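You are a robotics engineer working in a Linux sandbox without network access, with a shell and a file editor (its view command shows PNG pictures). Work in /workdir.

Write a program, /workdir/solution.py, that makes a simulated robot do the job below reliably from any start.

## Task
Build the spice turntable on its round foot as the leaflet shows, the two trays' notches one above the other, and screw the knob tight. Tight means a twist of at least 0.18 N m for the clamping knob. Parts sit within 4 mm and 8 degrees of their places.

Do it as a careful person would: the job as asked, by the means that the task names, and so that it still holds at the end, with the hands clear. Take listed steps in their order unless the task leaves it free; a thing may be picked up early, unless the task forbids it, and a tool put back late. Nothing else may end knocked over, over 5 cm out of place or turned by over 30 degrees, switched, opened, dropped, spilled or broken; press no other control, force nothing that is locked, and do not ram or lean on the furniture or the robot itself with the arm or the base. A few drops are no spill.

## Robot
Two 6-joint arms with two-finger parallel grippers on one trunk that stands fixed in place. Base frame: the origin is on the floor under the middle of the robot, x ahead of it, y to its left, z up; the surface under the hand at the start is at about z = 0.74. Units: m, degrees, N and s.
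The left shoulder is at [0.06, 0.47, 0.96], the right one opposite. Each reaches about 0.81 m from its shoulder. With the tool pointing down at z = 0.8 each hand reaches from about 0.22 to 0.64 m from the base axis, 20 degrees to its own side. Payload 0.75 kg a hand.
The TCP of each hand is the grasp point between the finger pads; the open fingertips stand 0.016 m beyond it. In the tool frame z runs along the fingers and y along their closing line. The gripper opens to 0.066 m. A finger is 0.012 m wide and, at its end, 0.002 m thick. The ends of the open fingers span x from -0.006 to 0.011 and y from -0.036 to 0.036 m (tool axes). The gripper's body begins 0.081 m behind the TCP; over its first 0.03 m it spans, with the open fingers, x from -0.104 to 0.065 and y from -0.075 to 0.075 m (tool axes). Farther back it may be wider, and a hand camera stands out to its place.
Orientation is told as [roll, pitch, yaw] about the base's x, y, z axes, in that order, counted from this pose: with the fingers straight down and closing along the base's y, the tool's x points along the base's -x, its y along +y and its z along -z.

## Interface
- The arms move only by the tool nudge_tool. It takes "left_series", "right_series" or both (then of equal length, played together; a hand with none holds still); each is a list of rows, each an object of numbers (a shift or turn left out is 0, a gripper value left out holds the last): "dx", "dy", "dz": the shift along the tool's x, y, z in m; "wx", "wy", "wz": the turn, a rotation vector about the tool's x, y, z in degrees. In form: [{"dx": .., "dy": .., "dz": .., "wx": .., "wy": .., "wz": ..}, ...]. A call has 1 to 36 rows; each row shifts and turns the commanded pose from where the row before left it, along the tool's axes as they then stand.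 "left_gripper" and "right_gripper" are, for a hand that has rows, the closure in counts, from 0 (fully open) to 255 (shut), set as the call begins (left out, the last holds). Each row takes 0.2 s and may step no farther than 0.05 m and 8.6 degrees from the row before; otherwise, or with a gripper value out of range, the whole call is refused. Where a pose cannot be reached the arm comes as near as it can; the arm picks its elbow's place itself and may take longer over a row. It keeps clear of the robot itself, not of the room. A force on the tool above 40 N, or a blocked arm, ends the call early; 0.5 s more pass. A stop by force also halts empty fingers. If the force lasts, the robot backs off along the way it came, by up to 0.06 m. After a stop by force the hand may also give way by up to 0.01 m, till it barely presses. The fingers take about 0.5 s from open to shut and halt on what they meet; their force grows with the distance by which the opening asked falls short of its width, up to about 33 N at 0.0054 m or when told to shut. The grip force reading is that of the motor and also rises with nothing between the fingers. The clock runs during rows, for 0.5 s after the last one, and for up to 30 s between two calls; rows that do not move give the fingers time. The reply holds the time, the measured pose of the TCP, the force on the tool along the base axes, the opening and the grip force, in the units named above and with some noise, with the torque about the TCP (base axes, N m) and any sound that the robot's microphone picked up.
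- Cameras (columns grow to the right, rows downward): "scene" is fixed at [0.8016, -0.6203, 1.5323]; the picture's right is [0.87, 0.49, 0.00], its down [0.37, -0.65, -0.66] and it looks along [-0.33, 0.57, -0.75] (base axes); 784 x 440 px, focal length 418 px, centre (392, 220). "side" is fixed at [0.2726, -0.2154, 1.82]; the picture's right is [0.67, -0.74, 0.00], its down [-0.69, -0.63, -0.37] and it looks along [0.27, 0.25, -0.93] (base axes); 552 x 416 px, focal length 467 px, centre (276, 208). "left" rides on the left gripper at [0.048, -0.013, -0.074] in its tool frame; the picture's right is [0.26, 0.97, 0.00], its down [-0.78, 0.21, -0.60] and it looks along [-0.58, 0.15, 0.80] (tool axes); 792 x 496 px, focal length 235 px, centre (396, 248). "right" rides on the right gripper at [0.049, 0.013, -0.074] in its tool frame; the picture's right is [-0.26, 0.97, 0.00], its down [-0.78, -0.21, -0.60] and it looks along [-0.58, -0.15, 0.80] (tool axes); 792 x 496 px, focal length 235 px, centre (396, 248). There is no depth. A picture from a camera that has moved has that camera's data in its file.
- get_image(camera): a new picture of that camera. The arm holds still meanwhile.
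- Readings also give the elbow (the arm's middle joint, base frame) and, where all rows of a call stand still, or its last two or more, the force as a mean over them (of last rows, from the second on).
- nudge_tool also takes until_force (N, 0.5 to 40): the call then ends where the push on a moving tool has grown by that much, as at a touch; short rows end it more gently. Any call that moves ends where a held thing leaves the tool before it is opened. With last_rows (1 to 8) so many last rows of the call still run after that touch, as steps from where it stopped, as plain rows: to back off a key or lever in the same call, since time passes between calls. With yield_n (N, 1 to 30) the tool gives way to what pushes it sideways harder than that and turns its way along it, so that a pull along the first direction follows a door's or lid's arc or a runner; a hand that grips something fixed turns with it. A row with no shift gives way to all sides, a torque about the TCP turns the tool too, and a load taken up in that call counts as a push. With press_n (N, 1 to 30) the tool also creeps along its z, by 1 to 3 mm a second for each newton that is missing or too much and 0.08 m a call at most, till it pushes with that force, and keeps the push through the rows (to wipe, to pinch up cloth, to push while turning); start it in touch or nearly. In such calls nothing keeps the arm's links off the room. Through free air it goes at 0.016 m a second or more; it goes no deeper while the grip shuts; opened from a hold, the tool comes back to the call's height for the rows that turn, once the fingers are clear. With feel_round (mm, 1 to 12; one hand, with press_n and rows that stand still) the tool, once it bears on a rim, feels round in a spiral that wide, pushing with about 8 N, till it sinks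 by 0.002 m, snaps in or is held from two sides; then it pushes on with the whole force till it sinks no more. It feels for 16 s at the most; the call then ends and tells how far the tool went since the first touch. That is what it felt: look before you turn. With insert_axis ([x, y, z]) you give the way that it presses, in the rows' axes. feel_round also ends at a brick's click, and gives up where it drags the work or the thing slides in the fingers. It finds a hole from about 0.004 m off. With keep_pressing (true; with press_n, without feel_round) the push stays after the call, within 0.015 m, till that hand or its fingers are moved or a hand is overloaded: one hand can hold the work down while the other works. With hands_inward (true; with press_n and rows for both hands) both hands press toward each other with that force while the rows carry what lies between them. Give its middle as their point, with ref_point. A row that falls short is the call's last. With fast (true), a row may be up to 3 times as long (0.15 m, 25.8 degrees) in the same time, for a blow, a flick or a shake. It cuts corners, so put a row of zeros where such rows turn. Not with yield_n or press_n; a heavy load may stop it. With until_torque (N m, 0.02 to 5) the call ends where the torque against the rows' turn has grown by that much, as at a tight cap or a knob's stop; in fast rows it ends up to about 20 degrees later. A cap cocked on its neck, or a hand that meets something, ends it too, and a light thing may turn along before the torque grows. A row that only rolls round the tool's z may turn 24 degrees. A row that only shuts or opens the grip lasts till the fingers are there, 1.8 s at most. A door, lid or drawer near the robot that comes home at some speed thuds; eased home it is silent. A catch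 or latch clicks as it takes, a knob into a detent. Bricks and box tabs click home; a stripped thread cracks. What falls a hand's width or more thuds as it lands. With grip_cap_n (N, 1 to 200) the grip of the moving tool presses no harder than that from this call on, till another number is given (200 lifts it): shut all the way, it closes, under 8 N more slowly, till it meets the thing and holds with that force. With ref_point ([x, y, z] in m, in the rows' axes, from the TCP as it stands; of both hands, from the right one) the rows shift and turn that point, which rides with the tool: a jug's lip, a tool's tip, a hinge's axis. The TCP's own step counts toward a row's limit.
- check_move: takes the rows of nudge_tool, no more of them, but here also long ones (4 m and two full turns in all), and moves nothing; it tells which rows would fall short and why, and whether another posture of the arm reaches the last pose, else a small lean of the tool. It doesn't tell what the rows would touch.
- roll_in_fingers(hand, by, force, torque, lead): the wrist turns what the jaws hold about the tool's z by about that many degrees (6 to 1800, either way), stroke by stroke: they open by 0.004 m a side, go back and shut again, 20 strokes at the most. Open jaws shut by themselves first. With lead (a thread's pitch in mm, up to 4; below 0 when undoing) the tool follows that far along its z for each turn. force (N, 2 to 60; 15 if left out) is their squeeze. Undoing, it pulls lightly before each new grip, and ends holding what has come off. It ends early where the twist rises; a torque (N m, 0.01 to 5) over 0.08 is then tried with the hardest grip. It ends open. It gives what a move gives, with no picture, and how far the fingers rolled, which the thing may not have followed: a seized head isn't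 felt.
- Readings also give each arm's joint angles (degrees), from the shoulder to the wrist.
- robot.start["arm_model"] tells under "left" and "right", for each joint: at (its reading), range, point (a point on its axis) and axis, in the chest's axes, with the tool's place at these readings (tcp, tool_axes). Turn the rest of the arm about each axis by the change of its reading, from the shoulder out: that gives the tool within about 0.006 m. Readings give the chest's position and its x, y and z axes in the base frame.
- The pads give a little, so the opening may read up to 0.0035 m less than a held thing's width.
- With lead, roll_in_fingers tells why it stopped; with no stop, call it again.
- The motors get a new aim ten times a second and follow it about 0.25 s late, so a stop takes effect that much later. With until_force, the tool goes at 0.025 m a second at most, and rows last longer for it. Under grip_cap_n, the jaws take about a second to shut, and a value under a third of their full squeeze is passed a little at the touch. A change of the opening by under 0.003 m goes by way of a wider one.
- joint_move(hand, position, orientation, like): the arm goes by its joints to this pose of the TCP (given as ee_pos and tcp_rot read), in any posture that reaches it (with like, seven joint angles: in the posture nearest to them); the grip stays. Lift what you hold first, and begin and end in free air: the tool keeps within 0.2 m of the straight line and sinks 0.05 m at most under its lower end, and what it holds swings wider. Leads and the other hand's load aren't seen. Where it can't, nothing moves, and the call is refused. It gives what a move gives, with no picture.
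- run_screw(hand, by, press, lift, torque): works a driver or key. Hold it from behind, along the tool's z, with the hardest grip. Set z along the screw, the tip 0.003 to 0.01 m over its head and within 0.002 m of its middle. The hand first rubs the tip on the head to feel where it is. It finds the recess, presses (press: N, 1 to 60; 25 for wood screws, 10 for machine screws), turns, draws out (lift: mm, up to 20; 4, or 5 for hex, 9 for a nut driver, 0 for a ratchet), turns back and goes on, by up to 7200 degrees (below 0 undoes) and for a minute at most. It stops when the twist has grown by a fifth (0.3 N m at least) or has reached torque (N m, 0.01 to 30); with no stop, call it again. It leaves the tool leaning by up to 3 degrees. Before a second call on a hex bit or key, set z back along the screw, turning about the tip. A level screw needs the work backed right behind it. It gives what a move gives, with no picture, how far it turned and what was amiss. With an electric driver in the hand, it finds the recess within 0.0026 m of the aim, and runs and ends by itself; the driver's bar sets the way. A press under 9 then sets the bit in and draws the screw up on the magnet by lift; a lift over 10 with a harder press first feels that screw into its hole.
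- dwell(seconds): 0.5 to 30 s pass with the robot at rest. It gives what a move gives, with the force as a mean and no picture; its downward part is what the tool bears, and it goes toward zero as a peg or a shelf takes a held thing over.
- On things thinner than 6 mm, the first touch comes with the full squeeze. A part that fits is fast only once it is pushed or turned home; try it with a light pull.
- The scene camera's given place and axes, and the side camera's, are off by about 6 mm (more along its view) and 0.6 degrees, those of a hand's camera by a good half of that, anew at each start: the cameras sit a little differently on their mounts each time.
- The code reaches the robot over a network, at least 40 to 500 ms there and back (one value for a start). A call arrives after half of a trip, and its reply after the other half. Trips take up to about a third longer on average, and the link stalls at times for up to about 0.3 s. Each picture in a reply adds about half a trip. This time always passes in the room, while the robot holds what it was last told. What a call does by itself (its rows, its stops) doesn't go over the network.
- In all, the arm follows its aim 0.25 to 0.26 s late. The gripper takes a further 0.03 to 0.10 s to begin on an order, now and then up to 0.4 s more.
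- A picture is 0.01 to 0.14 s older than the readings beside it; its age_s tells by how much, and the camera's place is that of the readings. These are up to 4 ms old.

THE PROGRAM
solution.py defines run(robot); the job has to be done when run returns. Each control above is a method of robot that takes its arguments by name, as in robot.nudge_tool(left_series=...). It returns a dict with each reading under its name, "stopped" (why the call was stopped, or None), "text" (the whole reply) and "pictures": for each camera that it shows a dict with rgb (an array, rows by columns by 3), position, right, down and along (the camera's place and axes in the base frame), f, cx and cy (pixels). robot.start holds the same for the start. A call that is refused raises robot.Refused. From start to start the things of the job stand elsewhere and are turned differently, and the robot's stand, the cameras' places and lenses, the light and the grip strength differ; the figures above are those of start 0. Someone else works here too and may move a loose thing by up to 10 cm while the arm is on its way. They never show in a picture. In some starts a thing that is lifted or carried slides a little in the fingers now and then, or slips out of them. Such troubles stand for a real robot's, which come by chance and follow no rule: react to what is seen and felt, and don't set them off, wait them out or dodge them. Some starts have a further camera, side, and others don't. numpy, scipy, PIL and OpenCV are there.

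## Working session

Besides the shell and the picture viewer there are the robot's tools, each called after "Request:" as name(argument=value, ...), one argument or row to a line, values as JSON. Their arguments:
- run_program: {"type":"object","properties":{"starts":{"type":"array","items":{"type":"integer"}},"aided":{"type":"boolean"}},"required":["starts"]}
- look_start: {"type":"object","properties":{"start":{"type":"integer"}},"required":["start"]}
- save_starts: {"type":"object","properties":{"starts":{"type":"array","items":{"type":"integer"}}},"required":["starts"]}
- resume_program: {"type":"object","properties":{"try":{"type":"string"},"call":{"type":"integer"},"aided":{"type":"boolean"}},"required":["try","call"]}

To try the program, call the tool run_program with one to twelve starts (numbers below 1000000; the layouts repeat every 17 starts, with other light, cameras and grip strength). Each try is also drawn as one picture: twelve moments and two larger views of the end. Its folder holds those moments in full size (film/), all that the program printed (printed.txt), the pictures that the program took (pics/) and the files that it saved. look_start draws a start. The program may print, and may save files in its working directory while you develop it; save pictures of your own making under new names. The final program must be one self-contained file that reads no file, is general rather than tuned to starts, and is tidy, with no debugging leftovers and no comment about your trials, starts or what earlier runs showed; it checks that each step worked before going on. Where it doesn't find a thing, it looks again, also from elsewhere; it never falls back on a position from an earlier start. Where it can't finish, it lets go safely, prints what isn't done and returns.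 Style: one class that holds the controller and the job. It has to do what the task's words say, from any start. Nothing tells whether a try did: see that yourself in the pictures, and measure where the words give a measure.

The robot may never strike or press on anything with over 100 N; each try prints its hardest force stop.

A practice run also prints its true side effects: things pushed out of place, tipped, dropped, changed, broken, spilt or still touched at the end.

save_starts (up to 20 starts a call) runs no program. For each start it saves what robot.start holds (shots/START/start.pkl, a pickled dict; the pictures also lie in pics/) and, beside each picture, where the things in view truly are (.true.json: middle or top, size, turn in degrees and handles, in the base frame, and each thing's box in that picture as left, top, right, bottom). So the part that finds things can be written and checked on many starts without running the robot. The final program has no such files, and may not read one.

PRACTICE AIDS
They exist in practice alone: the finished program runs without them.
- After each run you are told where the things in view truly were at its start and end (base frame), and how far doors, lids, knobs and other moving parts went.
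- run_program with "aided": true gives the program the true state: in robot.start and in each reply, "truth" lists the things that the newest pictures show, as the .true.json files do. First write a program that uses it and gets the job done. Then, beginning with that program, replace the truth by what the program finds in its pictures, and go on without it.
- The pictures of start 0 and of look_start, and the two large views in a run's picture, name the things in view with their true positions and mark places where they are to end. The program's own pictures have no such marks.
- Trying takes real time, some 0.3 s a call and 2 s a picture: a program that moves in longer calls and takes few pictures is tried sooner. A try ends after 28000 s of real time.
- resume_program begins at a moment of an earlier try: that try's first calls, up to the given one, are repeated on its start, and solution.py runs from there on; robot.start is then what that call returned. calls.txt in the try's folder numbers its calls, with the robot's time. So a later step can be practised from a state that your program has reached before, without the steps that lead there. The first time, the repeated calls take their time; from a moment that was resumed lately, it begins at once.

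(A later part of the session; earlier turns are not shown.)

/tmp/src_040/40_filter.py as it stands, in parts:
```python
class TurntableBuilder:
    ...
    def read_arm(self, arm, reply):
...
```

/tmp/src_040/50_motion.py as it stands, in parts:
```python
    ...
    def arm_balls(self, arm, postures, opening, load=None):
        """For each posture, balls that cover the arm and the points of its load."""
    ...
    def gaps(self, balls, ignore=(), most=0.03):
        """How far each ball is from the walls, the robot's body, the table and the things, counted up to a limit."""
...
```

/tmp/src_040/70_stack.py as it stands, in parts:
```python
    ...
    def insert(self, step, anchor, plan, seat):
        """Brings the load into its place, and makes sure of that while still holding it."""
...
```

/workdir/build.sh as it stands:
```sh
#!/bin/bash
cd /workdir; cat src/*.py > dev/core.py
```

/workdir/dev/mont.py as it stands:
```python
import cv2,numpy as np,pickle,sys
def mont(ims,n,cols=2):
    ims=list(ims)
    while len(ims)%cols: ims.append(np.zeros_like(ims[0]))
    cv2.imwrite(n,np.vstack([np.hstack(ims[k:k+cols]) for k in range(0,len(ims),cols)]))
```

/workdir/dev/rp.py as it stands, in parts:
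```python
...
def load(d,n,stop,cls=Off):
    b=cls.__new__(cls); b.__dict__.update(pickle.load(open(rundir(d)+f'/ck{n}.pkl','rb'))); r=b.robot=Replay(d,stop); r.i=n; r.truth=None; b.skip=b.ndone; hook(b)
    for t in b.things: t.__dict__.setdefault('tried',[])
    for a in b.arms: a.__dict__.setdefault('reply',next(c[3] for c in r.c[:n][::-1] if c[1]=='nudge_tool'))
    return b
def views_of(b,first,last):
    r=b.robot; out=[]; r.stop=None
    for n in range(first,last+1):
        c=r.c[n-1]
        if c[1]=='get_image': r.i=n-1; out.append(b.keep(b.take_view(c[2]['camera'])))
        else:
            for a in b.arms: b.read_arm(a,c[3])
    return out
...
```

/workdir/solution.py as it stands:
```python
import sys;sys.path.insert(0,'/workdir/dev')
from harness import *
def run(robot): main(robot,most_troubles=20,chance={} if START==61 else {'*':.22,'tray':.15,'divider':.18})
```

```bash
cd /workdir; export OMP_NUM_THREADS=1; cat > /tmp/s1.py <<'E'
import sys; sys.path.insert(0,'/workdir/dev')
from rp import *
from mont import mont
b=load('040_start71/',415,None)
V=views_of(b,430,468)
print([v.name for v in V])
ims=[cv2.resize(np.uint8(np.clip(V[i].image,0,255))[...,::-1] if V[i].image.max()>2 else np.uint8(V[i].image*255)[...,::-1],(780,487)) for i in (0,1,5,18)]
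mont(ims,'/workdir/v/m.jpg',2)
E
python3 /tmp/s1.py
```

```text
['right', 'right', 'scene', 'side', 'left', 'left', 'left', 'left', 'right', 'right', 'right', 'right', 'scene', 'side', 'right', 'right', 'right', 'right', 'right', 'right']
```

View /workdir/v/m.jpg

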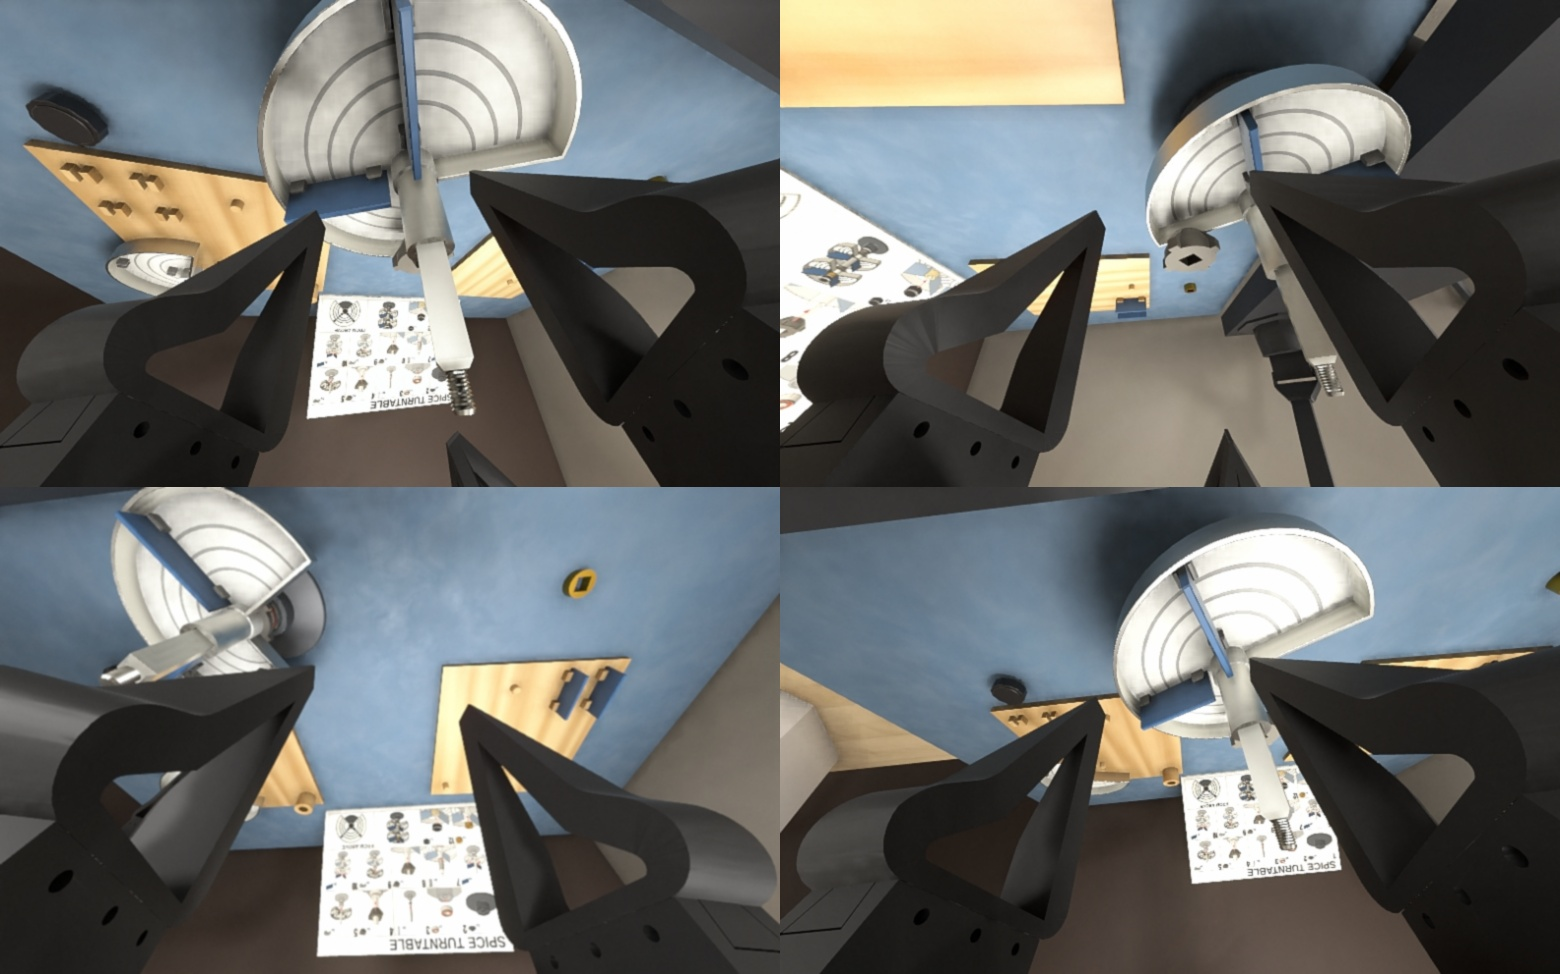

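```bash
cd /workdir; ./build.sh; cp dev/core.py solution.py; head -30 solution.py; grep -n "open(\|pickle\|truth\|import " solution.py
```

```text
"""Builds the spice turntable with two soft arms.

Edge models of the parts are fitted to the camera pictures. One Kalman filter holds the places
of all parts together with the errors of the arms and cameras, so every look also calibrates
the robot. Each step of the leaflet is planned, carried out, looked at and, if need be, redone.
Lengths are in metres and angles in radians, except in the drawings of the parts (millimetres).
"""
from contextlib import suppress
from functools import lru_cache, partial
from itertools import product
from types import SimpleNamespace as Record

import cv2
import numpy as np
from numpy.linalg import norm
from scipy.sparse.csgraph import dijkstra
from scipy.spatial.transform import Rotation

MM, DEG = 1e-3, np.pi / 180
X, Y, Z = np.eye(3)
TABLE, STAND, STAND_EDGE = 0.74, 0.833, 0.17
WALLS = {"left": 0.635, "right": 0.675}


# ---------------------------------------------------------------- poses

def unit(vectors):
    return vectors / np.maximum(norm(vectors, axis=-1, keepdims=True), 1e-12)


8:from contextlib import suppress
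9:from functools import lru_cache, partial
10:from itertools import product
11:from types import SimpleNamespace as Record
13:import cv2
14:import numpy as np
15:from numpy.linalg import norm
16:from scipy.sparse.csgraph import dijkstra
17:from scipy.spatial.transform import Rotation
```

Request:
run_program(
  starts=[100,101],
)

```text
start 100: the program ran to its end; ended at 986 s after 719 calls; force stops 0; side effects: none; picture: runs/041_start100/film.png
truly, at the start (base frame, m): turntable foot middle [0.529, 0.073, 0.763], turned -93.0 degrees; ball bearing middle [0.65, 0.065, 0.748], turned 87.0 degrees; turntable pole middle [0.555, -0.044, 0.855], turned 84.0 degrees; tray support middle [0.335, 0.295, 0.753], turned -25.0 degrees; tray divider middle [0.43, 0.405, 0.771], turned 0.0 degrees; tray divider middle [0.43, 0.46, 0.771], turned 0.0 degrees; turntable tray middle [0.619, 0.489, 0.765], turned -162.0 degrees; spacer tube middle [0.474, 0.241, 0.782], turned -19.0 degrees; tray support middle [0.413, -0.395, 0.758], turned -73.0 degrees; tray divider middle [0.43, -0.285, 0.771], turned 0.0 degrees; tray divider middle [0.43, -0.34, 0.771], turned 0.0 degrees; turntable tray middle [0.595, -0.26, 0.765], turned 180.0 degrees; top collar middle [0.492, -0.403, 0.748], turned 127.0 degrees; clamping knob middle [0.37, -0.027, 0.752], turned 38.0 degrees; parts board middle [0.545, 0.345, 0.754], turned -90.0 degrees; parts board middle [0.545, -0.225, 0.764], turned -90.0 degrees
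truly, at the end (base frame, m): turntable foot middle [0.312, -0.03, 0.763], turned -82.0 degrees; ball bearing middle [0.311, -0.03, 0.788], turned 66.0 degrees; turntable pole middle [0.311, -0.031, 0.877], turned -174.0 degrees; tray support middle [0.31, -0.031, 0.925], turned -81.0 degrees; tray divider middle [0.25, -0.04, 0.851], turned 9.0 degrees; tray divider middle [0.32, -0.091, 0.96], turned 99.0 degrees; turntable tray middle [0.311, -0.03, 0.841], turned 99.0 degrees; spacer tube middle [0.31, -0.03, 0.882], turned 98.0 degrees; tray support middle [0.311, -0.03, 0.815], turned 98.0 degrees; tray divider middle [0.32, -0.091, 0.851], turned 99.0 degrees; tray divider middle [0.252, -0.04, 0.96], turned -171.0 degrees; turntable tray middle [0.31, -0.031, 0.951], turned 99.0 degrees; top collar middle [0.31, -0.032, 0.97], turned -174.0 degrees; clamping knob middle [0.31, -0.031, 0.99], turned 30.0 degrees; parts board middle [0.545, 0.345, 0.754], turned -90.0 degrees; parts board middle [0.545, -0.225, 0.764], turned -90.0 degrees
Done: calibration
Done: foot
Trouble: the bearing is not where it was
Done: bearing
Done: pole
Done: lower support
Done: lower tray
Done: first divider
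Done: second divider
Done: tube
Done: upper support
Done: upper tray
Done: third divider
Done: fourth divider
Done: collar
Done: turning the notch to a hand
Done: knob
Done: tightening the knob
Done: straightening the pole

start 101: the program ran to its end; ended at 1092 s after 719 calls; force stops 0; side effects: none; picture: runs/041_start101/film.png
truly, at the start (base frame, m): turntable foot middle [0.489, 0.044, 0.763], turned -102.0 degrees; ball bearing middle [0.539, 0.181, 0.755], turned 132.0 degrees; turntable pole middle [0.508, -0.52, 0.751], turned -16.0 degrees; tray support middle [0.322, 0.327, 0.753], turned -114.0 degrees; tray divider middle [0.43, 0.405, 0.771], turned 0.0 degrees; tray divider middle [0.43, 0.46, 0.771], turned 0.0 degrees; turntable tray middle [0.595, 0.38, 0.765], turned -90.0 degrees; spacer tube middle [0.672, 0.096, 0.77], turned 81.0 degrees; tray support middle [0.412, -0.089, 0.765], turned 96.0 degrees; tray divider middle [0.43, -0.285, 0.771], turned 0.0 degrees; tray divider middle [0.43, -0.34, 0.771], turned 0.0 degrees; turntable tray middle [0.673, -0.276, 0.765], turned -180.0 degrees; top collar middle [0.346, -0.206, 0.748], turned -171.0 degrees; clamping knob middle [0.354, 0.147, 0.752], turned -12.0 degrees; parts board middle [0.545, -0.225, 0.764], turned -90.0 degrees; parts board middle [0.545, 0.345, 0.754], turned -90.0 degrees
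truly, at the end (base frame, m): turntable foot middle [0.301, 0.026, 0.763], turned -94.0 degrees; ball bearing middle [0.301, 0.026, 0.788], turned 73.0 degrees; turntable pole middle [0.301, 0.027, 0.877], turned 32.0 degrees; tray support middle [0.301, 0.026, 0.815], turned -148.0 degrees; tray divider middle [0.348, 0.061, 0.961], turned 36.0 degrees; tray divider middle [0.267, 0.074, 0.961], turned 125.0 degrees; turntable tray middle [0.301, 0.026, 0.841], turned -57.0 degrees; spacer tube middle [0.301, 0.027, 0.882], turned -148.0 degrees; tray support middle [0.301, 0.027, 0.925], turned -146.0 degrees; tray divider middle [0.351, 0.059, 0.851], turned -147.0 degrees; tray divider middle [0.268, 0.077, 0.851], turned -57.0 degrees; turntable tray middle [0.301, 0.027, 0.951], turned -54.0 degrees; top collar middle [0.301, 0.027, 0.97], turned 122.0 degrees; clamping knob middle [0.301, 0.027, 0.99], turned 57.0 degrees; parts board middle [0.545, 0.345, 0.754], turned -90.0 degrees; parts board middle [0.545, -0.225, 0.764], turned -90.0 degrees
Done: calibration
Done: foot
Done: bearing
Trouble: the pole has slipped out
Trouble: the right arm was stopped in row 1 (right hand): the held thing left the tool; the commanded pose is now the measured one
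Done: pole
Done: lower support
Done: lower tray
Done: first divider
Done: second divider
Done: tube
Done: upper support
Done: upper tray
Done: third divider
Done: fourth divider
Done: collar
Done: turning the notch to a hand
Done: knob
Done: tightening the knob
Done: straightening the pole
```

View /workdir/runs/041_start101/film.png

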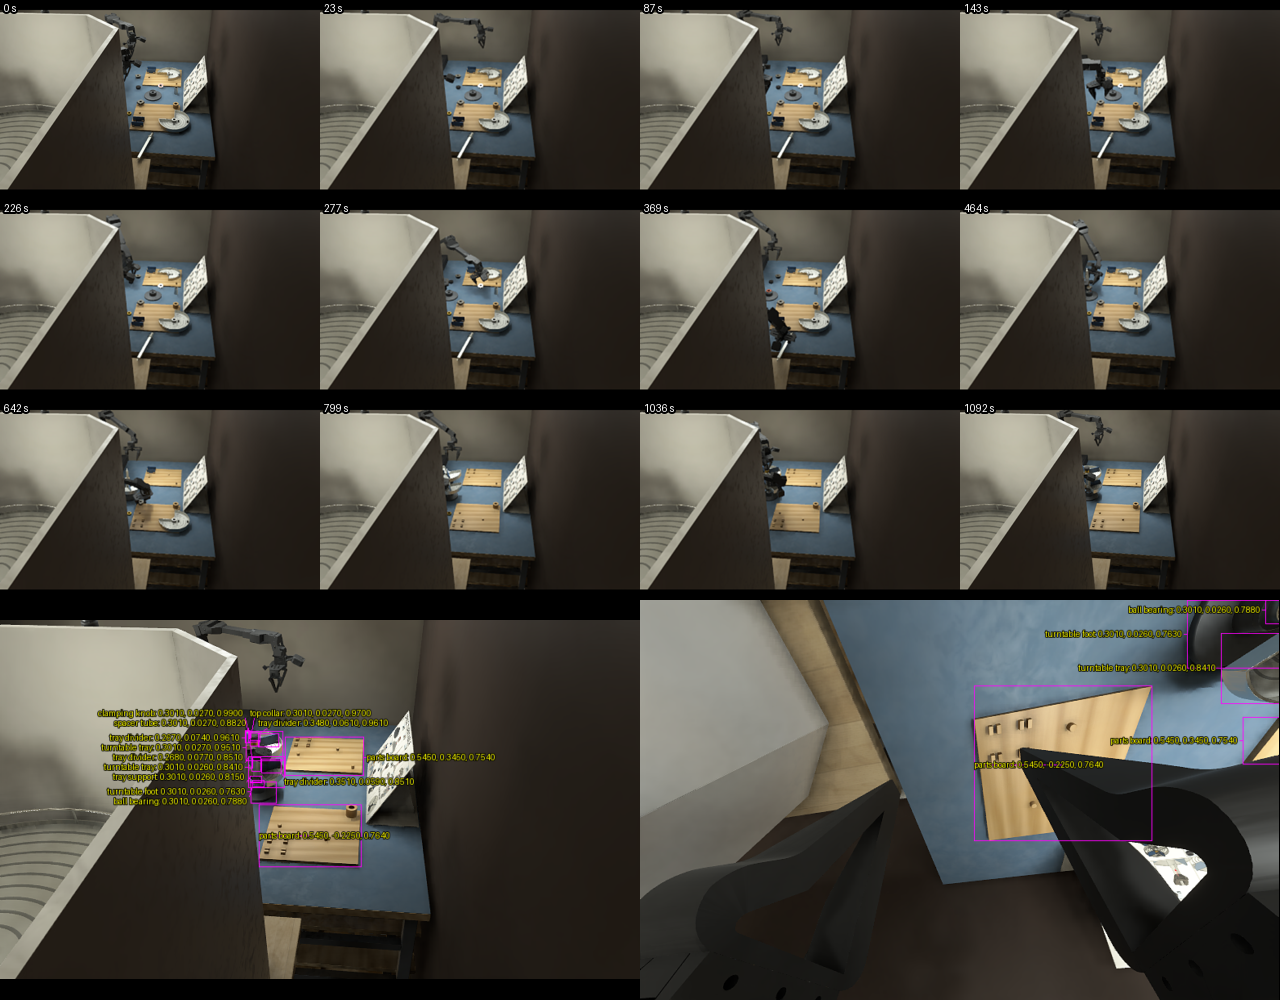

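```bash
cd /workdir; cp solution.py /workdir/dev/fallback_041.py; cat src/32_search.py
```

```text
# ---------------------------------------------------------------- searching pictures for a shape

SIGHTS = thin_out(unit(np.random.default_rng(0).normal(size=(4000, 3))), 150)
CELL = 0.004
GROUND = np.stack(np.meshgrid(np.arange(0.06, 0.95, CELL), np.arange(-0.62, 0.7, CELL), indexing="ij"), 2)
# The means and the spreads of the small parts' tints. A divider's face is lighter when it lies flat.
TINTS = {
    "divider": [((-0.45, -0.1, -0.03), (0.2, 0.16, 0.025)), ((0.33, -0.2, -0.01), (0.13, 0.14, 0.025))],
    "pole": [((0.15, 0.36, 0.01), (0.25, 0.1, 0.02))], "support": [((-0.1, 0.35, 0.0), (0.22, 0.07, 0.015))],
    "tube": [((-0.05, 0.5, 0.015), (0.25, 0.3, 0.025))], "knob": [((-0.6, 0.28, -0.02), (0.3, 0.08, 0.015))],
    "bearing": [((0.0, 0.55, -0.05), (0.22, 0.3, 0.022))], "collar": [((-0.2, 1.0, 0.2), (0.4, 0.28, 0.07))],
}


@lru_cache(None)
def sketch(kind, sight, count=40):
    """Points on a shape's edges as it shows from one of the sights, then points a little farther along."""
    shape = shape_of(kind)
    eye = shape.middle + 0.7 * SIGHTS[sight]
    edges, rim = showing_edges(shape, eye)
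    points, steps = shape.start[edges] + shape.step[edges] / 2, shape.step[edges]
    weights = norm(np.cross(steps, SIGHTS[sight]), axis=1) * (1 + rim[edges]) * ~hidden(eye, points, [(shape, np.eye(4))])
    which = np.searchsorted(np.cumsum(weights), (np.arange(count) + 0.5) / count * weights.sum())
    return np.r_[points[which], points[which] + MM * unit(steps[which])].astype(np.float32)


def tints(view):
    """Each pixel's lightness, warmth and greenness against the table's colour."""
    pixels, depth = project(view, np.dstack([GROUND, np.full(GROUND.shape[:2], TABLE)]))
    colours = sample(view.image, pixels)[in_picture(view, pixels, depth) & (sample(view.uncovered, pixels) > 0.9)]
    colours = colours[colours[:, 2] > colours[:, 0]]
    table = np.median(colours, 0) if len(colours) > 50 else np.float32([105, 125, 142])
    red, green, blue = np.log((cv2.GaussianBlur(view.image, (0, 0), 1) + 10) / (table + 10)).transpose(2, 0, 1)
    return np.dstack([green, red - blue, green - (red + blue) / 2])


def tint_match(kind, values):
    """How well tints suit a kind of part, from 0 to 1."""
    near = 1 / (1 + np.min([np.square(values - mean) @ (1 / 12 / spread ** 2) for mean, spread in np.float32(TINTS[kind])], 0))
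    return near * near * near


def presence(shape, sights):
    """How broad a shape shows along sights given in its own axes. Edge on, it would pass for any straight line."""
    sides = 1 / np.ptp(shape.points, axis=0)
    return np.minimum(np.abs(unit(sights)) @ unit(sides) / 0.5, 1) ** 2


def likeness(views, kind, poses, blur):
    """How well a shape, at each of the poses, meets unexplained edges to within a blur, and suits the colours."""
    shape = shape_of(kind)
    middles = carry(poses, shape.middle)
    scores, colours, weights = np.zeros((3, len(poses)))
    for view in views:
        pixels, depth = project(view, middles)
        shown = in_picture(view, pixels, depth - 0.02)
        if not shown.any():
            continue
        scale = 2 ** int(np.clip(np.log2(blur * view.focal / np.median(depth[shown])), 0, 4))
        field = edge_field(view, scale)
        rays = np.einsum("ij,ijk->ik", view.pose[:3, 3] - middles[shown], poses[shown, :3, :3])
        sights, which = np.unique(np.argmax(rays @ SIGHTS.T, 1), return_inverse=True)
        local = carry(np.float32(inverse(view.pose) @ poses[shown]), np.array([sketch(kind, s) for s in sights])[which])
        local = local[..., :2] / np.maximum(local[..., 2:], MM) * np.float32(view.focal) + np.float32(view.centre)
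        first, second = np.split(local, 2, 1)
        met = np.einsum("ijk,ijk->ij", sample(field, (first + 0.5) / scale - 0.5), -doubled(unit(second - first)))
        weight, score = np.sqrt(view.focal / np.maximum(depth[shown], 0.15) * MM), np.mean(met * sample(view.unexplained, first), 1)
        seen = weight * sample(view.uncovered, first[:, ::3]).mean(1)
        if kind in TINTS:
            inside = sample(view.tints, 0.72 * first[:, ::3] + 0.28 * pixels[shown, None])
            score *= 0.15 + tint_match(kind, inside).mean(1)
            colours[shown] += seen * tint_match(kind, inside.mean(1))
        scores[shown] += weight * score * presence(shape, rays)
        weights[shown] += seen
    return scores / (weights + 1), colours / (weights + 1e-6)


def clutter(view, kind):
    """How many unexplained edges, in colours that suit a kind of thing, lie round each pixel."""
    edges = cv2.magnitude(*cv2.split(edge_field(view, 1))) * view.unexplained
    edges = cv2.GaussianBlur(edges * tint_match(kind, view.tints) if kind in TINTS else edges, (0, 0), 5)
    return np.sqrt(np.clip(edges, 0, 0.2))


def blue(view):
    return np.float32(view.image[..., 2] > view.image[..., 0] + 3)


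def wood(view):
    return np.clip((view.image[..., 0] - view.image[..., 2] - 20) / 40, 0, 1)


def over_ground(measure, views, heights):
    """For each cell of the ground, the mean of a measure over the views that show it."""
    total = count = 0
    for view in views:
        pixels, depth = project(view, np.dstack([GROUND, heights + 0.012]))
        shown = in_picture(view, pixels, depth) * sample(view.uncovered, pixels)
        total, count = total + shown * sample(measure(view), pixels), count + shown
    return total / (count + 0.5)


def table_top(views):
    """How well each cell of the ground lies on the blue table and within reach, from 0 to 1."""
    cells = np.uint8(over_ground(blue, views, np.full(GROUND.shape[:2], TABLE - 0.012)) > 0.45)
    cells = cv2.findNonZero(cv2.erode(cells, np.ones((7, 7))))
    top = np.float32(np.hypot(GROUND[..., 0] - 0.06, np.abs(GROUND[..., 1]) - 0.47) < 0.8) * (GROUND[..., 0] > STAND_EDGE + 0.01)
    if cells is not None:
        top *= cv2.fillConvexPoly(np.zeros_like(top), cv2.convexHull(cells), 1)
    return cv2.GaussianBlur(top, (0, 0), 0.025 / CELL, borderType=cv2.BORDER_CONSTANT) ** 3


def value_at(chart, points):
    """What a chart of the ground holds under points."""
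    cells = np.clip(np.rint((points[..., :2] - GROUND[0, 0]) / CELL).astype(int), 0, np.array(chart.shape) - 1)
    return chart[cells[..., 0], cells[..., 1]]


def at_rest(shape, poses, heights):
    """The poses, raised or lowered till the shape touches the ground."""
    points = carry(poses, shape.points)
    return shift(np.outer((value_at(heights, points) - points[..., 2]).max(1), Z)) @ poses


def leaders(shape, poses, scores, apart, count):
    """The best of the poses that lie apart from each other or, for a broad shape, are turned differently."""
    mark = shape.middle + X * shape.breadth / 2 * (shape.breadth > 0.1)
    marks, scores, chosen = carry(poses, mark), scores.copy(), []
    while len(chosen) < count and np.isfinite(scores.max()):
        chosen.append(scores.argmax())
        scores[norm(marks - marks[chosen[-1]], axis=1) < apart] = -np.inf
    return chosen
```

```bash
cd /workdir; cat dev/harness.py; cat dev/fall.py; cat dev/bench.sh; cat dev/bench.py
```

```text
from kit import *
import traceback
U=doubt(1,1,1,1)
START=int(os.getcwd().split('start')[-1]) if 'start' in os.getcwd() else 0
class Counter:
    def __init__(s,r): s.r=r; s.start=r.start; s.Refused=r.Refused; s.n=0; s.t=0; s.f=open('calls.pkl','wb'); s.truth=r.start.get('truth'); pickle.dump(r.start,open('start.pkl','wb'))
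    def __getattr__(s,k):
        def f(**a):
            if os.path.exists('/workdir/STOP') or os.path.exists('STOP') or s.n>=s.most: raise SystemError('stopped')
            s.n+=1; r=getattr(s.r,k)(**a); s.t=r.get('t',s.t); s.truth=r.get('truth') or s.truth
            pickle.dump((s.n,k,a,{**r,'pictures':{c:{**p,'rgb':None} for c,p in (r.get('pictures') or {}).items()}}),s.f); s.f.flush()
            if k!='get_image':
                ex=[l for l in r['text'].split('\n') if not l.startswith(('left_','right_','t:','chest','stop','head pan')) and 'joints allow' not in l]
                if ex or r['stopped']: print('   !!',s.n,k,r['stopped'],ex)
            return r
        return f
    most=2000
def err(T,kind,pose):
    ts=[t for t in T or [] if kind_of(t)==kind]
    if not ts: return ''
    c=carry(pose,shape_of(kind).middle); t=min(ts,key=lambda t:norm(c-t['centre']))
    return f"e{norm(c-t['centre'])*1e3:.0f}"+(f"t{t['tilt']}" if t['tilt'] else '')
class Dev(TurntableBuilder):
    loud=False; skip=0; until=None; most_troubles=12
    def say(s,*a): print(f'[{s.robot.n} {s.robot.t:.0f}s]',*a); sys.stdout.flush()
    watching=False
    def draw(s,v): cv2.imwrite(f'o{v.n:04d}.jpg',picture(s,v))
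    def look(s,name):
        s.qs=[]; v=super().look(name); v.n=s.robot.n; s.say('look',name,len(s.qs),' '.join(f'{k[:4]}{int(q*100)}' for k,q in s.qs if q<.45)); s.qs=None
        s.pending=getattr(s,'pending',[])+[v]; return v
    def flush(s):
        for v in getattr(s,'pending',[]): s.aim_views([v]); s.draw(v)
        s.pending=[]
    def send(s,*a,**k): s.flush(); return super().send(*a,**k)
    def follow(s,things,views,node,slacks):
        p0=s.pose(node); q=super().follow(things,views,node,slacks)
        if getattr(s,'qs',None) is not None: s.qs.append((things[0].kind,q))
        else: s.say('  fit','stack' if len(things)>1 else things[0].kind,int(q*100),[int(100*s.match(s.trace(things,[v]))) for v in views] if len(things)==1 else '',np.round(to_twist(s.errors[node.slot] if node not in s.things else inverse(p0)@s.pose(node))/U,1))
        return q
    def find_heading(s,p,views):
        y=yaw_of(s.pose(p)); super().find_heading(p,views); s.say('  heading',round(wrap(yaw_of(s.pose(p))-y)/DEG,1),int(100*s.match(s.trace(s.stack(),views))))
    def line_up(s,arm,anchor,place,within):
        super().line_up(arm,anchor,place,within); T=s.robot.truth
        if T:
            def off(th):
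                c=carry(s.pose(th),th.shape.middle); ts=[t for t in T if kind_of(t)==th.kind]
                if not ts: return np.full(4,np.nan)
                t=min(ts,key=lambda t:norm(c-t['centre'])); return np.r_[(c-t['centre'])*1e3,wrap(yaw_of(s.pose(th))/DEG-t['yaw'],90)]
            s.say('# lined',arm.held.kind,'vision error',np.round(off(arm.held)-off(anchor),1))
    def drive(s,arm,path,free=True):
        want=s.tool_at(arm,path[-1]); p0=s.pose(arm.hand); super().drive(arm,path,free); M=s.pose(arm.hand)
        s.say('move' if free else 'push',arm.name[0],len(path),'by',np.round((want-p0)[:3,3]*1e3,1),'err',np.round((M-want)[:3,3]*1e3,1),round(norm(to_twist(inverse(want)@M)[3:])/DEG,1),'F',arm.force,'w',round(arm.width*1e3,1))
    def close_on(s,p,spare=False):
        s.say('# take',p.thing.kind,p.arm.name,f'cost {getattr(p,"cost",-1):.1f} lean',round(float(np.arctan2(-p.grasp[2,0],abs(p.grasp[2,2]))/DEG)),'drop',getattr(p,'drop',''),s.pose(p.thing)[:3,3]); super().close_on(p,spare)
    def put_aside(s,p): s.say('# aside',p.thing.kind); return super().put_aside(p)
    def nudge(s,p): s.say('## nudge',p.thing.kind,p.arm.name,(s.pose(p.thing)@p.ends)[:,:3,3].ravel()); return super().nudge(p)
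    chance={}; drop_now=False; drops=0
    def bring_over(s,arm,*a):
        s.dice=getattr(s,'dice',None) or np.random.default_rng(START)
        s.drop_now=s.dice.random()<s.chance.get(arm.held.kind,s.chance.get('*',0))*(.3 if arm.held.dropped else 1)
        try: super().bring_over(arm,*a)
        finally: s.drop_now=False
    def play(s,arm,poses):
        if s.drop_now and arm.held:
            s.drop_now=False; k=max(int(len(poses)*s.dice.uniform(.15,1)),1); super().play(arm,poses[:k])
            s.say('## TEST DROP',arm.held.kind,s.pose(arm.held)[:3,3]); s.grip(arm,arm.width+.012); s.grip(arm,0); poses=poses[k-1:k]
        super().play(arm,poses)
    def lift(s,arm):
        r=super().lift(arm); s.say('# lifted',arm.held.kind,r,err(s.robot.truth,arm.held.kind,s.pose(arm.held)),'T',round(tilt_of(s.pose(arm.held))/DEG)); return r
    def spin(s,a): s.say('## spin',round(a/DEG)); super().spin(a)
    def study(s,w,views):
        r=super().study(w,views)
        s.say('## study',''.join(str(int(v.good)) for v in views),' '.join(f"{t.kind[:4]}:{err(s.robot.truth,t.kind,s.pose(t))+('T%d'%(tilt_of(s.pose(t))/DEG) if tilt_of(s.pose(t))>.04 else '') if t.known else 'MISSING'}" for t in w)); return r
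    def true(s,*kinds):
        if not s.robot.truth: return ''
        f=[t for t in s.robot.truth if kind_of(t)=='foot']; s.foot0=np.r_[f[0]['centre'][:2],0] if f else getattr(s,'foot0',0)
        return ' '.join(f"{kind_of(t)[:4]}{np.round((t['centre']-s.foot0)*1e3)}y{t['yaw']}t{t['tilt']}" for t in s.robot.truth if kind_of(t) in kinds and norm((t['centre']-s.foot0)[:2])<.1)
    def sits(s,step,anchor):
        r=super().sits(step,anchor)
        if r: s.say('## seat',step.name,s.true(step.kind))
        return r
    def hand_over(s,t): s.say('## hand over',t.give.thing.kind,round(t.cost,1)); return super().hand_over(t)
    def roll(s,a,g): super().roll(a,g); s.tw=getattr(s,'tw',[])+[a.twist]
    def stroke(s,a,k):
        s.tw=[]; r=super().stroke(a,k); s.say('# stroke',round(r,2),np.array(s.tw[1:]),s.true('knob','pole')); return r
    def straighten(s):
        s.watch(); s.say('## lean',s.true('knob','pole','tray')); super().straighten()
    def note_trouble(s,e):
        s.flush(); s.say('### TROUBLE',e,[f.name for f in traceback.extract_tb(e.__traceback__)][1:]); s.most_troubles-=1
        if s.most_troubles<0: raise SystemError('too many troubles')
    def persist(s,action):
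        return True if s.skip else super().persist(action)
    def note_done(s,name):
        if s.skip: s.skip-=1; return
        s.flush(); s.ndone=getattr(s,'ndone',0)+1; s.say('=== done',name,'cpu',round(time.process_time()))
        pickle.dump({k:v for k,v in s.__dict__.items() if k not in('robot','skip','most_troubles','until')},open(f'ck{s.robot.n}.pkl','wb'))
        if name==s.until: raise SystemError('until')
def main(robot,resume=None,cls=Dev,job=None,**more):
    out=sys.stdout; sys.stdout=open('out.txt','w'); t=time.time(); os.system('cp /workdir/dev/core.py core_used.txt')
    try:
        if resume:
            b=cls.__new__(cls); b.__dict__.update(pickle.load(open(resume,'rb'))); b.robot=Counter(robot); b.skip=b.ndone
        else: b=cls(Counter(robot))
        hook(b); b.__dict__.update(more); job(b) if job else b.run()
    except Exception: print('### CRASH'); traceback.print_exc(file=sys.stdout,limit=-4)
    print('=== real',round(time.time()-t),'cpu',round(time.process_time())); sys.stdout.flush(); sys.stdout=out
# python3 dev/fall.py SEED N layout... : mock recoveries of parts lying anywhere
from mock import *
import io,contextlib
TILTS={'bearing':[0,90],'pole':[93],'support':[0,63,63,180],'tube':[90],'collar':[0,90],'knob':[0,180,60,90],'divider':[90]}
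class Fall(Mock):
    def nudge(s,p):
        t=p.thing; P=s.pose(t); d=((P@p.ends[1])-(P@p.ends[0]))[:3,3]*(1,1,0); super().nudge(p); c=shift(carry(P,t.shape.middle)); R=s.random.uniform(-.6,.6); H=s.ground_heights(t.kind,None); Q=P
        for f in np.linspace(0,s.random.uniform(.4,.8),9):
            N=at_rest(t.shape,(shift(f*d)@c@turn(Z,R*f)@inverse(c)@P)[None],H)[0]
            if N[2,3]>Q[2,3]+.002 or s.gaps(np.pad(carry(N,t.shape.points),((0,0),(0,1)))+(.013,0,.002,0)).min()<0: break
            Q=N
        s.assume(t,None,Q,np.zeros(6))
    def note_trouble(s,e):
        print('TROUBLE',e,end=' '); s.tr=getattr(s,'tr',0)+1
        if s.tr>1 or 'no way' in str(e): raise KeyError
if __name__=='__main__':
  rng=np.random.default_rng(int(sys.argv[1])); good=total=0; lo,hi=eval(os.environ.get('XR','.19,.7'))
  for L in map(int,sys.argv[3:]):
    b=make(L); b.__class__=Fall; snaps=[]
    with contextlib.redirect_stdout(io.StringIO()):
        b.calibrate(); b.bring_foot()
        for st in STEPS:
            r,b.robot=b.robot,None; snaps.append((st,pickle.dumps(b.__dict__))); b.robot=r; b.install(st)
    for i in range(int(sys.argv[2])):
        st,sn=snaps[rng.integers(len(snaps))]
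        if st.kind not in TILTS: continue
        b=Fall.__new__(Fall); b.__dict__.update(pickle.loads(sn)); b.robot=r; hook(b)
        for t in b.things: t.shape=shape_of(t.kind)
        t=b.loose(st.kind)[0]; t.known=False; H=b.ground_heights(t.kind,None); tilt=rng.choice(TILTS[t.kind])
        while True:
            xy=rng.uniform((lo,-.5),(hi,.5)); yaw=rng.uniform(0,360)
            P=at_rest(t.shape,(shift((*xy,0))@turn(Z,yaw*DEG)@turn(X,tilt*DEG)@turn(Z,45*DEG*(t.kind=='support'))@shift(-t.shape.middle))[None],H)[0]; pts=carry(P,t.shape.points)
            if np.ptp(value_at(H,pts))==0 and b.gaps(np.pad(pts,((0,0),(0,1)))+(.013,0,.002,0)).min()>0 and b.gaps(np.pad(pts,((0,0),(0,1)))[pts[:,0]>.19]+(0,0,.002,0)).min(initial=1)>0: break
        if 'ONLY' in os.environ and f'{L}/{i}' not in os.environ['ONLY'].split(): continue
        b.assume(t,None,P,np.zeros(6)); t.dropped=True; o=io.StringIO(); t0=time.time()
        with contextlib.redirect_stdout(o):
            try: ok=b.persist(partial(b.install,st))
            except KeyError: ok=False
        good+=ok; total+=1
        if not ok or 'TROUB' in o.getvalue() or 'ONLY' in os.environ: print(f'{L}/{i}','ok' if ok else 'FAIL',st.name,tilt,round(yaw),carry(P,t.shape.middle),'->',carry(b.pose(t),t.shape.middle),' '.join(l for l in o.getvalue().split('\n') if 'noway' not in l)[:170],f'{time.time()-t0:.0f}s',flush=True)
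  print(good,'of',total)
export OMP_NUM_THREADS=1; cd /workdir; (python3 dev/bench.py 0 2 >/tmp/a.txt 2>&1 & python3 dev/bench.py 1 2 > /tmp/b.txt 2>&1; wait); cat /tmp/a.txt /tmp/b.txt | tr '|' '\n' | sed 's/^ //' | sort | tr '\n' '|'
# python3 dev/bench.py PART OF : replays the re-search episodes
import sys,re; sys.path.insert(0,'/workdir/dev')
from refind import *
def episodes(pat):
    for d in sorted(glob.glob('/workdir/runs/'+pat)):
        take=None; ep=None; mark=0; drop=False
        if not os.path.exists(d+'/out.txt'): continue
        for l in open(d+'/out.txt'):
            m=re.match(r'\[(\d+) ',l)
            if not m: continue
            n=int(m[1])
            if '## study' in l:
                if 'righ:' in l: continue
                k=next(k for k in PARTS if k[:4]==l.split()[-1][:4])
                ep=ep or Record(d=os.path.basename(d)+'/',kind=k,first=mark+1,ends=[],at=take[1] if take and take[0]==k else None,drop=drop); ep.ends.append(n)
            elif '#' in l or '===' in l or 'look' in l:
                if ep: yield ep
                ep=None; mark=n; drop='left the tool' in l or 'slipped' in l
                if '# take' in l: take=(l.split('# take ')[1].split()[0],np.array(l.split('[')[-1].strip(']\n').split(),float))
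                if '===' in l: take=None
def play(e,verbose=False,most=2):
    cks=[m for m in (int(f.split('ck')[-1][:-4]) for f in glob.glob(rundir(e.d)+'/ck*')) if 10<m<=e.first]
    if not cks or e.kind in LARGE: return
    b=load(e.d,max(cks),None,D); b.verbose=verbose; ends=e.ends[:most]
    T=[t for c in b.robot.c[e.first+2:ends[-1]] for t in c[3].get('truth') or [] if kind_of(t)==e.kind]; L=[t for t in b.all_of(e.kind) if not t.built]
    if not T: return
    th=min(L,key=lambda t:norm(b.pose(t)[:3,3]-e.at)) if e.at is not None else max(L,key=lambda t:t.misses)
    if e.drop:
        c=b.robot.c[e.first-1]; th.step=shift(c[3][('left' if 'left_series' in c[2] else 'right')+'_ee_pos'])
    elif e.at is not None and norm(b.pose(th)[:3,3]-e.at)>.02: th.step=shift(e.at)
    b.forget(th); th.dropped=e.drop; th.tried=[np.eye(4)]*(e.at is not None); V=[]; out=[]; t=time.time()
    for a,z in zip([e.first-1]+ends,ends):
        V+=views_of(b,a+1,z); sp=TurntableBuilder.study(b,[th],V)
        out.append(harness.err(T,e.kind,b.pose(th))+'T%d'%(tilt_of(b.pose(th))/DEG) if th.known else 'hint' if any(norm((s-u['centre'])[:2])<.03 for s in sp[:4] for u in T) else 'MISS')
        if th.known: break
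    print(e.d[:3],e.d.split('start')[1][:-1],e.first,e.kind[:4],'drop'*e.drop,*out,f'{time.time()-t:.0f}s',end=' | '); sys.stdout.flush(); return b,V,T
if __name__=='__main__':
    if len(sys.argv[1])>2: [play(e,True,int(sys.argv[3])) for e in episodes(sys.argv[1]) if e.first==int(sys.argv[2])]
    else:
        for e in list(episodes(os.environ.get('PAT','03[3-9]*')))[int(sys.argv[1])::int(sys.argv[2])]: play(e)
```

```bash
cd /workdir; export OMP_NUM_THREADS=1; cat > /tmp/s2.py <<'E'
import sys; sys.path.insert(0,'/workdir/dev')
from rp import *
b=load('040_start71/',415,None)
for n in (149,150,552,553,557,561,577):
    c=b.robot.c[n-1]; r=c[3]
    for a in b.arms:
        if a.name+'_series' in c[2]:
            b.read_arm(a,r); B=b.arm_balls(a,a.joints[None],a.width)[0]; g=b.gaps(B,b.things); k=g.argmin()
            print(n,a.name,r[a.name+'_ee_pos'],r[a.name+'_tcp_rot'],np.round(a.joints/DEG),round(g[k]*1e3),B[k], 'minx',B[(B[:,0]-B[:,3]).argmin()])
E
python3 /tmp/s2.py; W=150 ./l 040_start71 120 160 | head -50; grep -h "meet the robot" runs/03[5-9]*/out.txt runs/04*/out.txt | cut -c1-150 | wc -l
```

```text
149 left [0.2978, -0.025, 0.7801] [4.0, -60.9, -89.3] [ -55.   43.   19. -136.   38.  160.] 18 [0.29 0.07 0.78 0.02] minx [0.18 0.31 1.18 0.05]
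150 left [0.2854, -0.0263, 0.7802] [3.8, -60.9, -90.3] [ -57.   42.   20. -136.   38.  160.] 19 [0.28 0.07 0.78 0.02] minx [0.18 0.3  1.18 0.05]
552 right [0.2145, -0.4378, 0.9133] [-3.4, -41.7, -90.3] [ 45.  -9.  51. -26.  83. 148.] 30 [ 0.18 -0.45  0.9   0.  ] minx [ 0.03 -0.51  1.26  0.05]
553 right [0.1985, -0.4347, 0.8959] [-2.2, -40.7, -110.2] [ 39.  -4.  50. -18.  82. 159.] 30 [ 0.17 -0.43  0.88  0.  ] minx [ 0.04 -0.49  1.26  0.05]
557 right [0.1985, -0.4345, 0.8954] [-2.2, -40.7, -110.2] [ 39.  -4.  50. -18.  82. 159.] 30 [ 0.17 -0.43  0.88  0.  ] minx [ 0.04 -0.49  1.26  0.05]
561 right [0.1985, -0.435, 0.895] [-2.1, -40.5, -110.9] [ 39.  -4.  50. -17.  81. 159.] 30 [ 0.17 -0.43  0.88  0.  ] minx [ 0.04 -0.49  1.26  0.05]
577 right [0.1986, -0.4363, 0.8927] [-1.6, -40.2, -113.3] [ 38.  -4.  50. -17.  81. 160.] 30 [ 0.17 -0.43  0.88  0.  ] minx [ 0.04 -0.49  1.26  0.05]
[120] look left 7 
[120] fit foot 73 [75] [-0.4 0.6 0.1 0.1 0 0.1]
[121] move l 3 by [16.5 -20.5 -14.9] err [0.2 -1.7 0.8] 0.3 F [-3.2 2.3 2.3] w 65.8
[122] move l 1 by [-0.2 1.7 -0.8] err [-1.4 -0.9 -2.7] 0.4 F [3.9 -2.5 -4.1] w 65.8
[123] move l 1 by [1.4 0.9 2.7] err [-0.3 -1.1 1.2] 0.3 F [3 -2.6 -2.8] w 65.8
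[124] move l 1 by [0.3 1.1 -1.2] err [-0.7 -0.3 0.3] 0.1 F [2 -1.1 -2.2] w 65.8
[126] push l 4 by [-34.2 -29.4 4.7] err [24.5 32.4 -4.9] 3.9 F [12.8 -2.8 -5] w 57.6
[127] push l 4 by [-40.6 -36.7 5.1] err [28.3 36.9 -5.1] 4.3 F [12.6 -1.2 -5.6] w 57.6
[128] push l 4 by [-45.1 -42.3 5.2] err [30.6 40.9 -5.3] 4.9 F [12.7 -0.2 -4.7] w 57.6
[129] push l 4 by [-47.3 -46.8 5.5] err [34.2 44.9 -5.6] 5.6 F [11.3 2.5 -4.4] w 57.6
[130] push l 4 by [-51.3 -51.1 5.8] err [38.1 47 -5.5] 5.7 F [10.5 1.4 -4.8] w 57.6
[131] push l 4 by [-55.6 -52.5 5.6] err [40.7 47.5 -5.8] 6.2 F [7.3 7.1 -0.8] w 57.6
[132] push l 4 by [-57.8 -52 5.8] err [33.1 37.7 -6] 5.0 F [8.8 2.2 -3.1] w 57.6
[133] push l 4 by [-45.7 -37.5 5.9] err [32.1 36.9 -5.8] 5.0 F [11.3 1.2 -4.4] w 57.4
[134] push l 4 by [-45 -37.6 5.7] err [35.1 37 -5.8] 5.2 F [9.9 1.1 -4.4] w 57.4
[135] push l 4 by [-49.7 -38.4 5.7] err [34.9 36 -5.7] 5.2 F [8.2 2.7 -4.7] w 57.4
[136] push l 4 by [-49.2 -37.6 5.7] err [34.2 35.3 -5.6] 5.1 F [9.2 3 -2.4] w 57.4
[137] push l 4 by [-48.1 -37 5.5] err [34.1 34.2 -5.3] 5.4 F [9.8 2.1 -4.1] w 57.4
[138] push l 4 by [-48.1 -35.9 5.3] err [35.7 34.6 -5.3] 5.4 F [8.6 4.5 -1.9] w 57.2
[139] push l 4 by [-50.4 -36.9 5.3] err [36.6 32.4 -5.3] 5.4 F [8.2 4 -1.6] w 57.0
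[140] push l 4 by [-51.3 -33.9 5.2] err [36.8 31.4 -5.4] 5.2 F [7.6 4.1 -3.4] w 56.8
[141] push l 4 by [-51.4 -33 5.4] err [37.1 30.4 -5.1] 5.2 F [10.9 -2.2 -8] w 56.8
[142] push l 4 by [-51.6 -32.1 5.1] err [33.9 29 -5.2] 5.2 F [10.3 -2.3 -7.4] w 56.5
[143] push l 4 by [-47 -30.6 5.1] err [33.5 28.9 -4.9] 5.0 F [6.8 5.8 -0.5] w 56.5
[144] push l 4 by [-46.8 -30.9 4.9] err [34.5 28.8 -5.2] 5.1 F [6.4 6.3 -0.6] w 56.5
[145] push l 4 by [-48.6 -31.1 5.2] err [32.3 24.8 -5.1] 4.7 F [8.2 2 -3.1] w 56.3
[146] push l 4 by [-45.4 -25.6 5.1] err [32.5 24 -5.3] 4.8 F [10.3 -1.2 -4.8] w 56.3
[147] push l 4 by [-46 -25.2 5.3] err [34.3 24.4 -5.5] 4.8 F [7.2 2.1 -3.2] w 56.3
[148] push l 4 by [-48.8 -26.4 5.5] err [35.5 23.5 -5.5] 5.0 F [9.1 -2.3 -7.9] w 56.3
[149] push l 4 by [-50.3 -25.4 5.5] err [34.9 22.2 -5.7] 4.9 F [6 5.8 -1.9] w 56.3
 !! 150 nudge_tool None ["left hand out of reach, approached as far as the arm can: row 4 (row 4: the arm would meet the robot's body; short by 0.004 
[151] ### TROUBLE the left arm has fallen short ['bring_foot', 'drag', 'guide', 'drive', 'drive', 'play', 'play', 'send', 'send']
[152] push l 1 by [-0 -0 0] err [-0.1 0.2 -0.1] 0.1 F [5.2 -9 -0.7] w 56.1
[153] push r 1 by [-0 0 0] err [-0.1 0.1 0] 0.0 F [0.3 -0.1 -0.1] w 66.0
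[154] look left 4 
[154] fit foot 57 [57] [-1.7 -0.2 4.8 -0.1 -0.1 0.2]
[156] move l 3 by [-4.6 29.8 17.8] err [-4 4.3 -3.3] 0.9 F [0.7 -1.7 -1.3] w 66.0
[156] === done foot cpu 139
[156] # take bearing left cost 1.6 lean 10 drop 0.0 [0.28 0.26 0.74]
[157] move r 19 by [-33.9 132.9 -81.8] err [-1.1 0.3 0.3] 0.2 F [0.4 0.1 2.1] w 66.0
[159] move l 35 by [-21 243.7 43.3] err [-1.1 0.8 0.8] 0.4 F [1 -1.8 -0.2] w 66.0
[160] look left 7 
[160] fit bearing 82 [83] [0.1 0 0 0 0 0.1]
14
```

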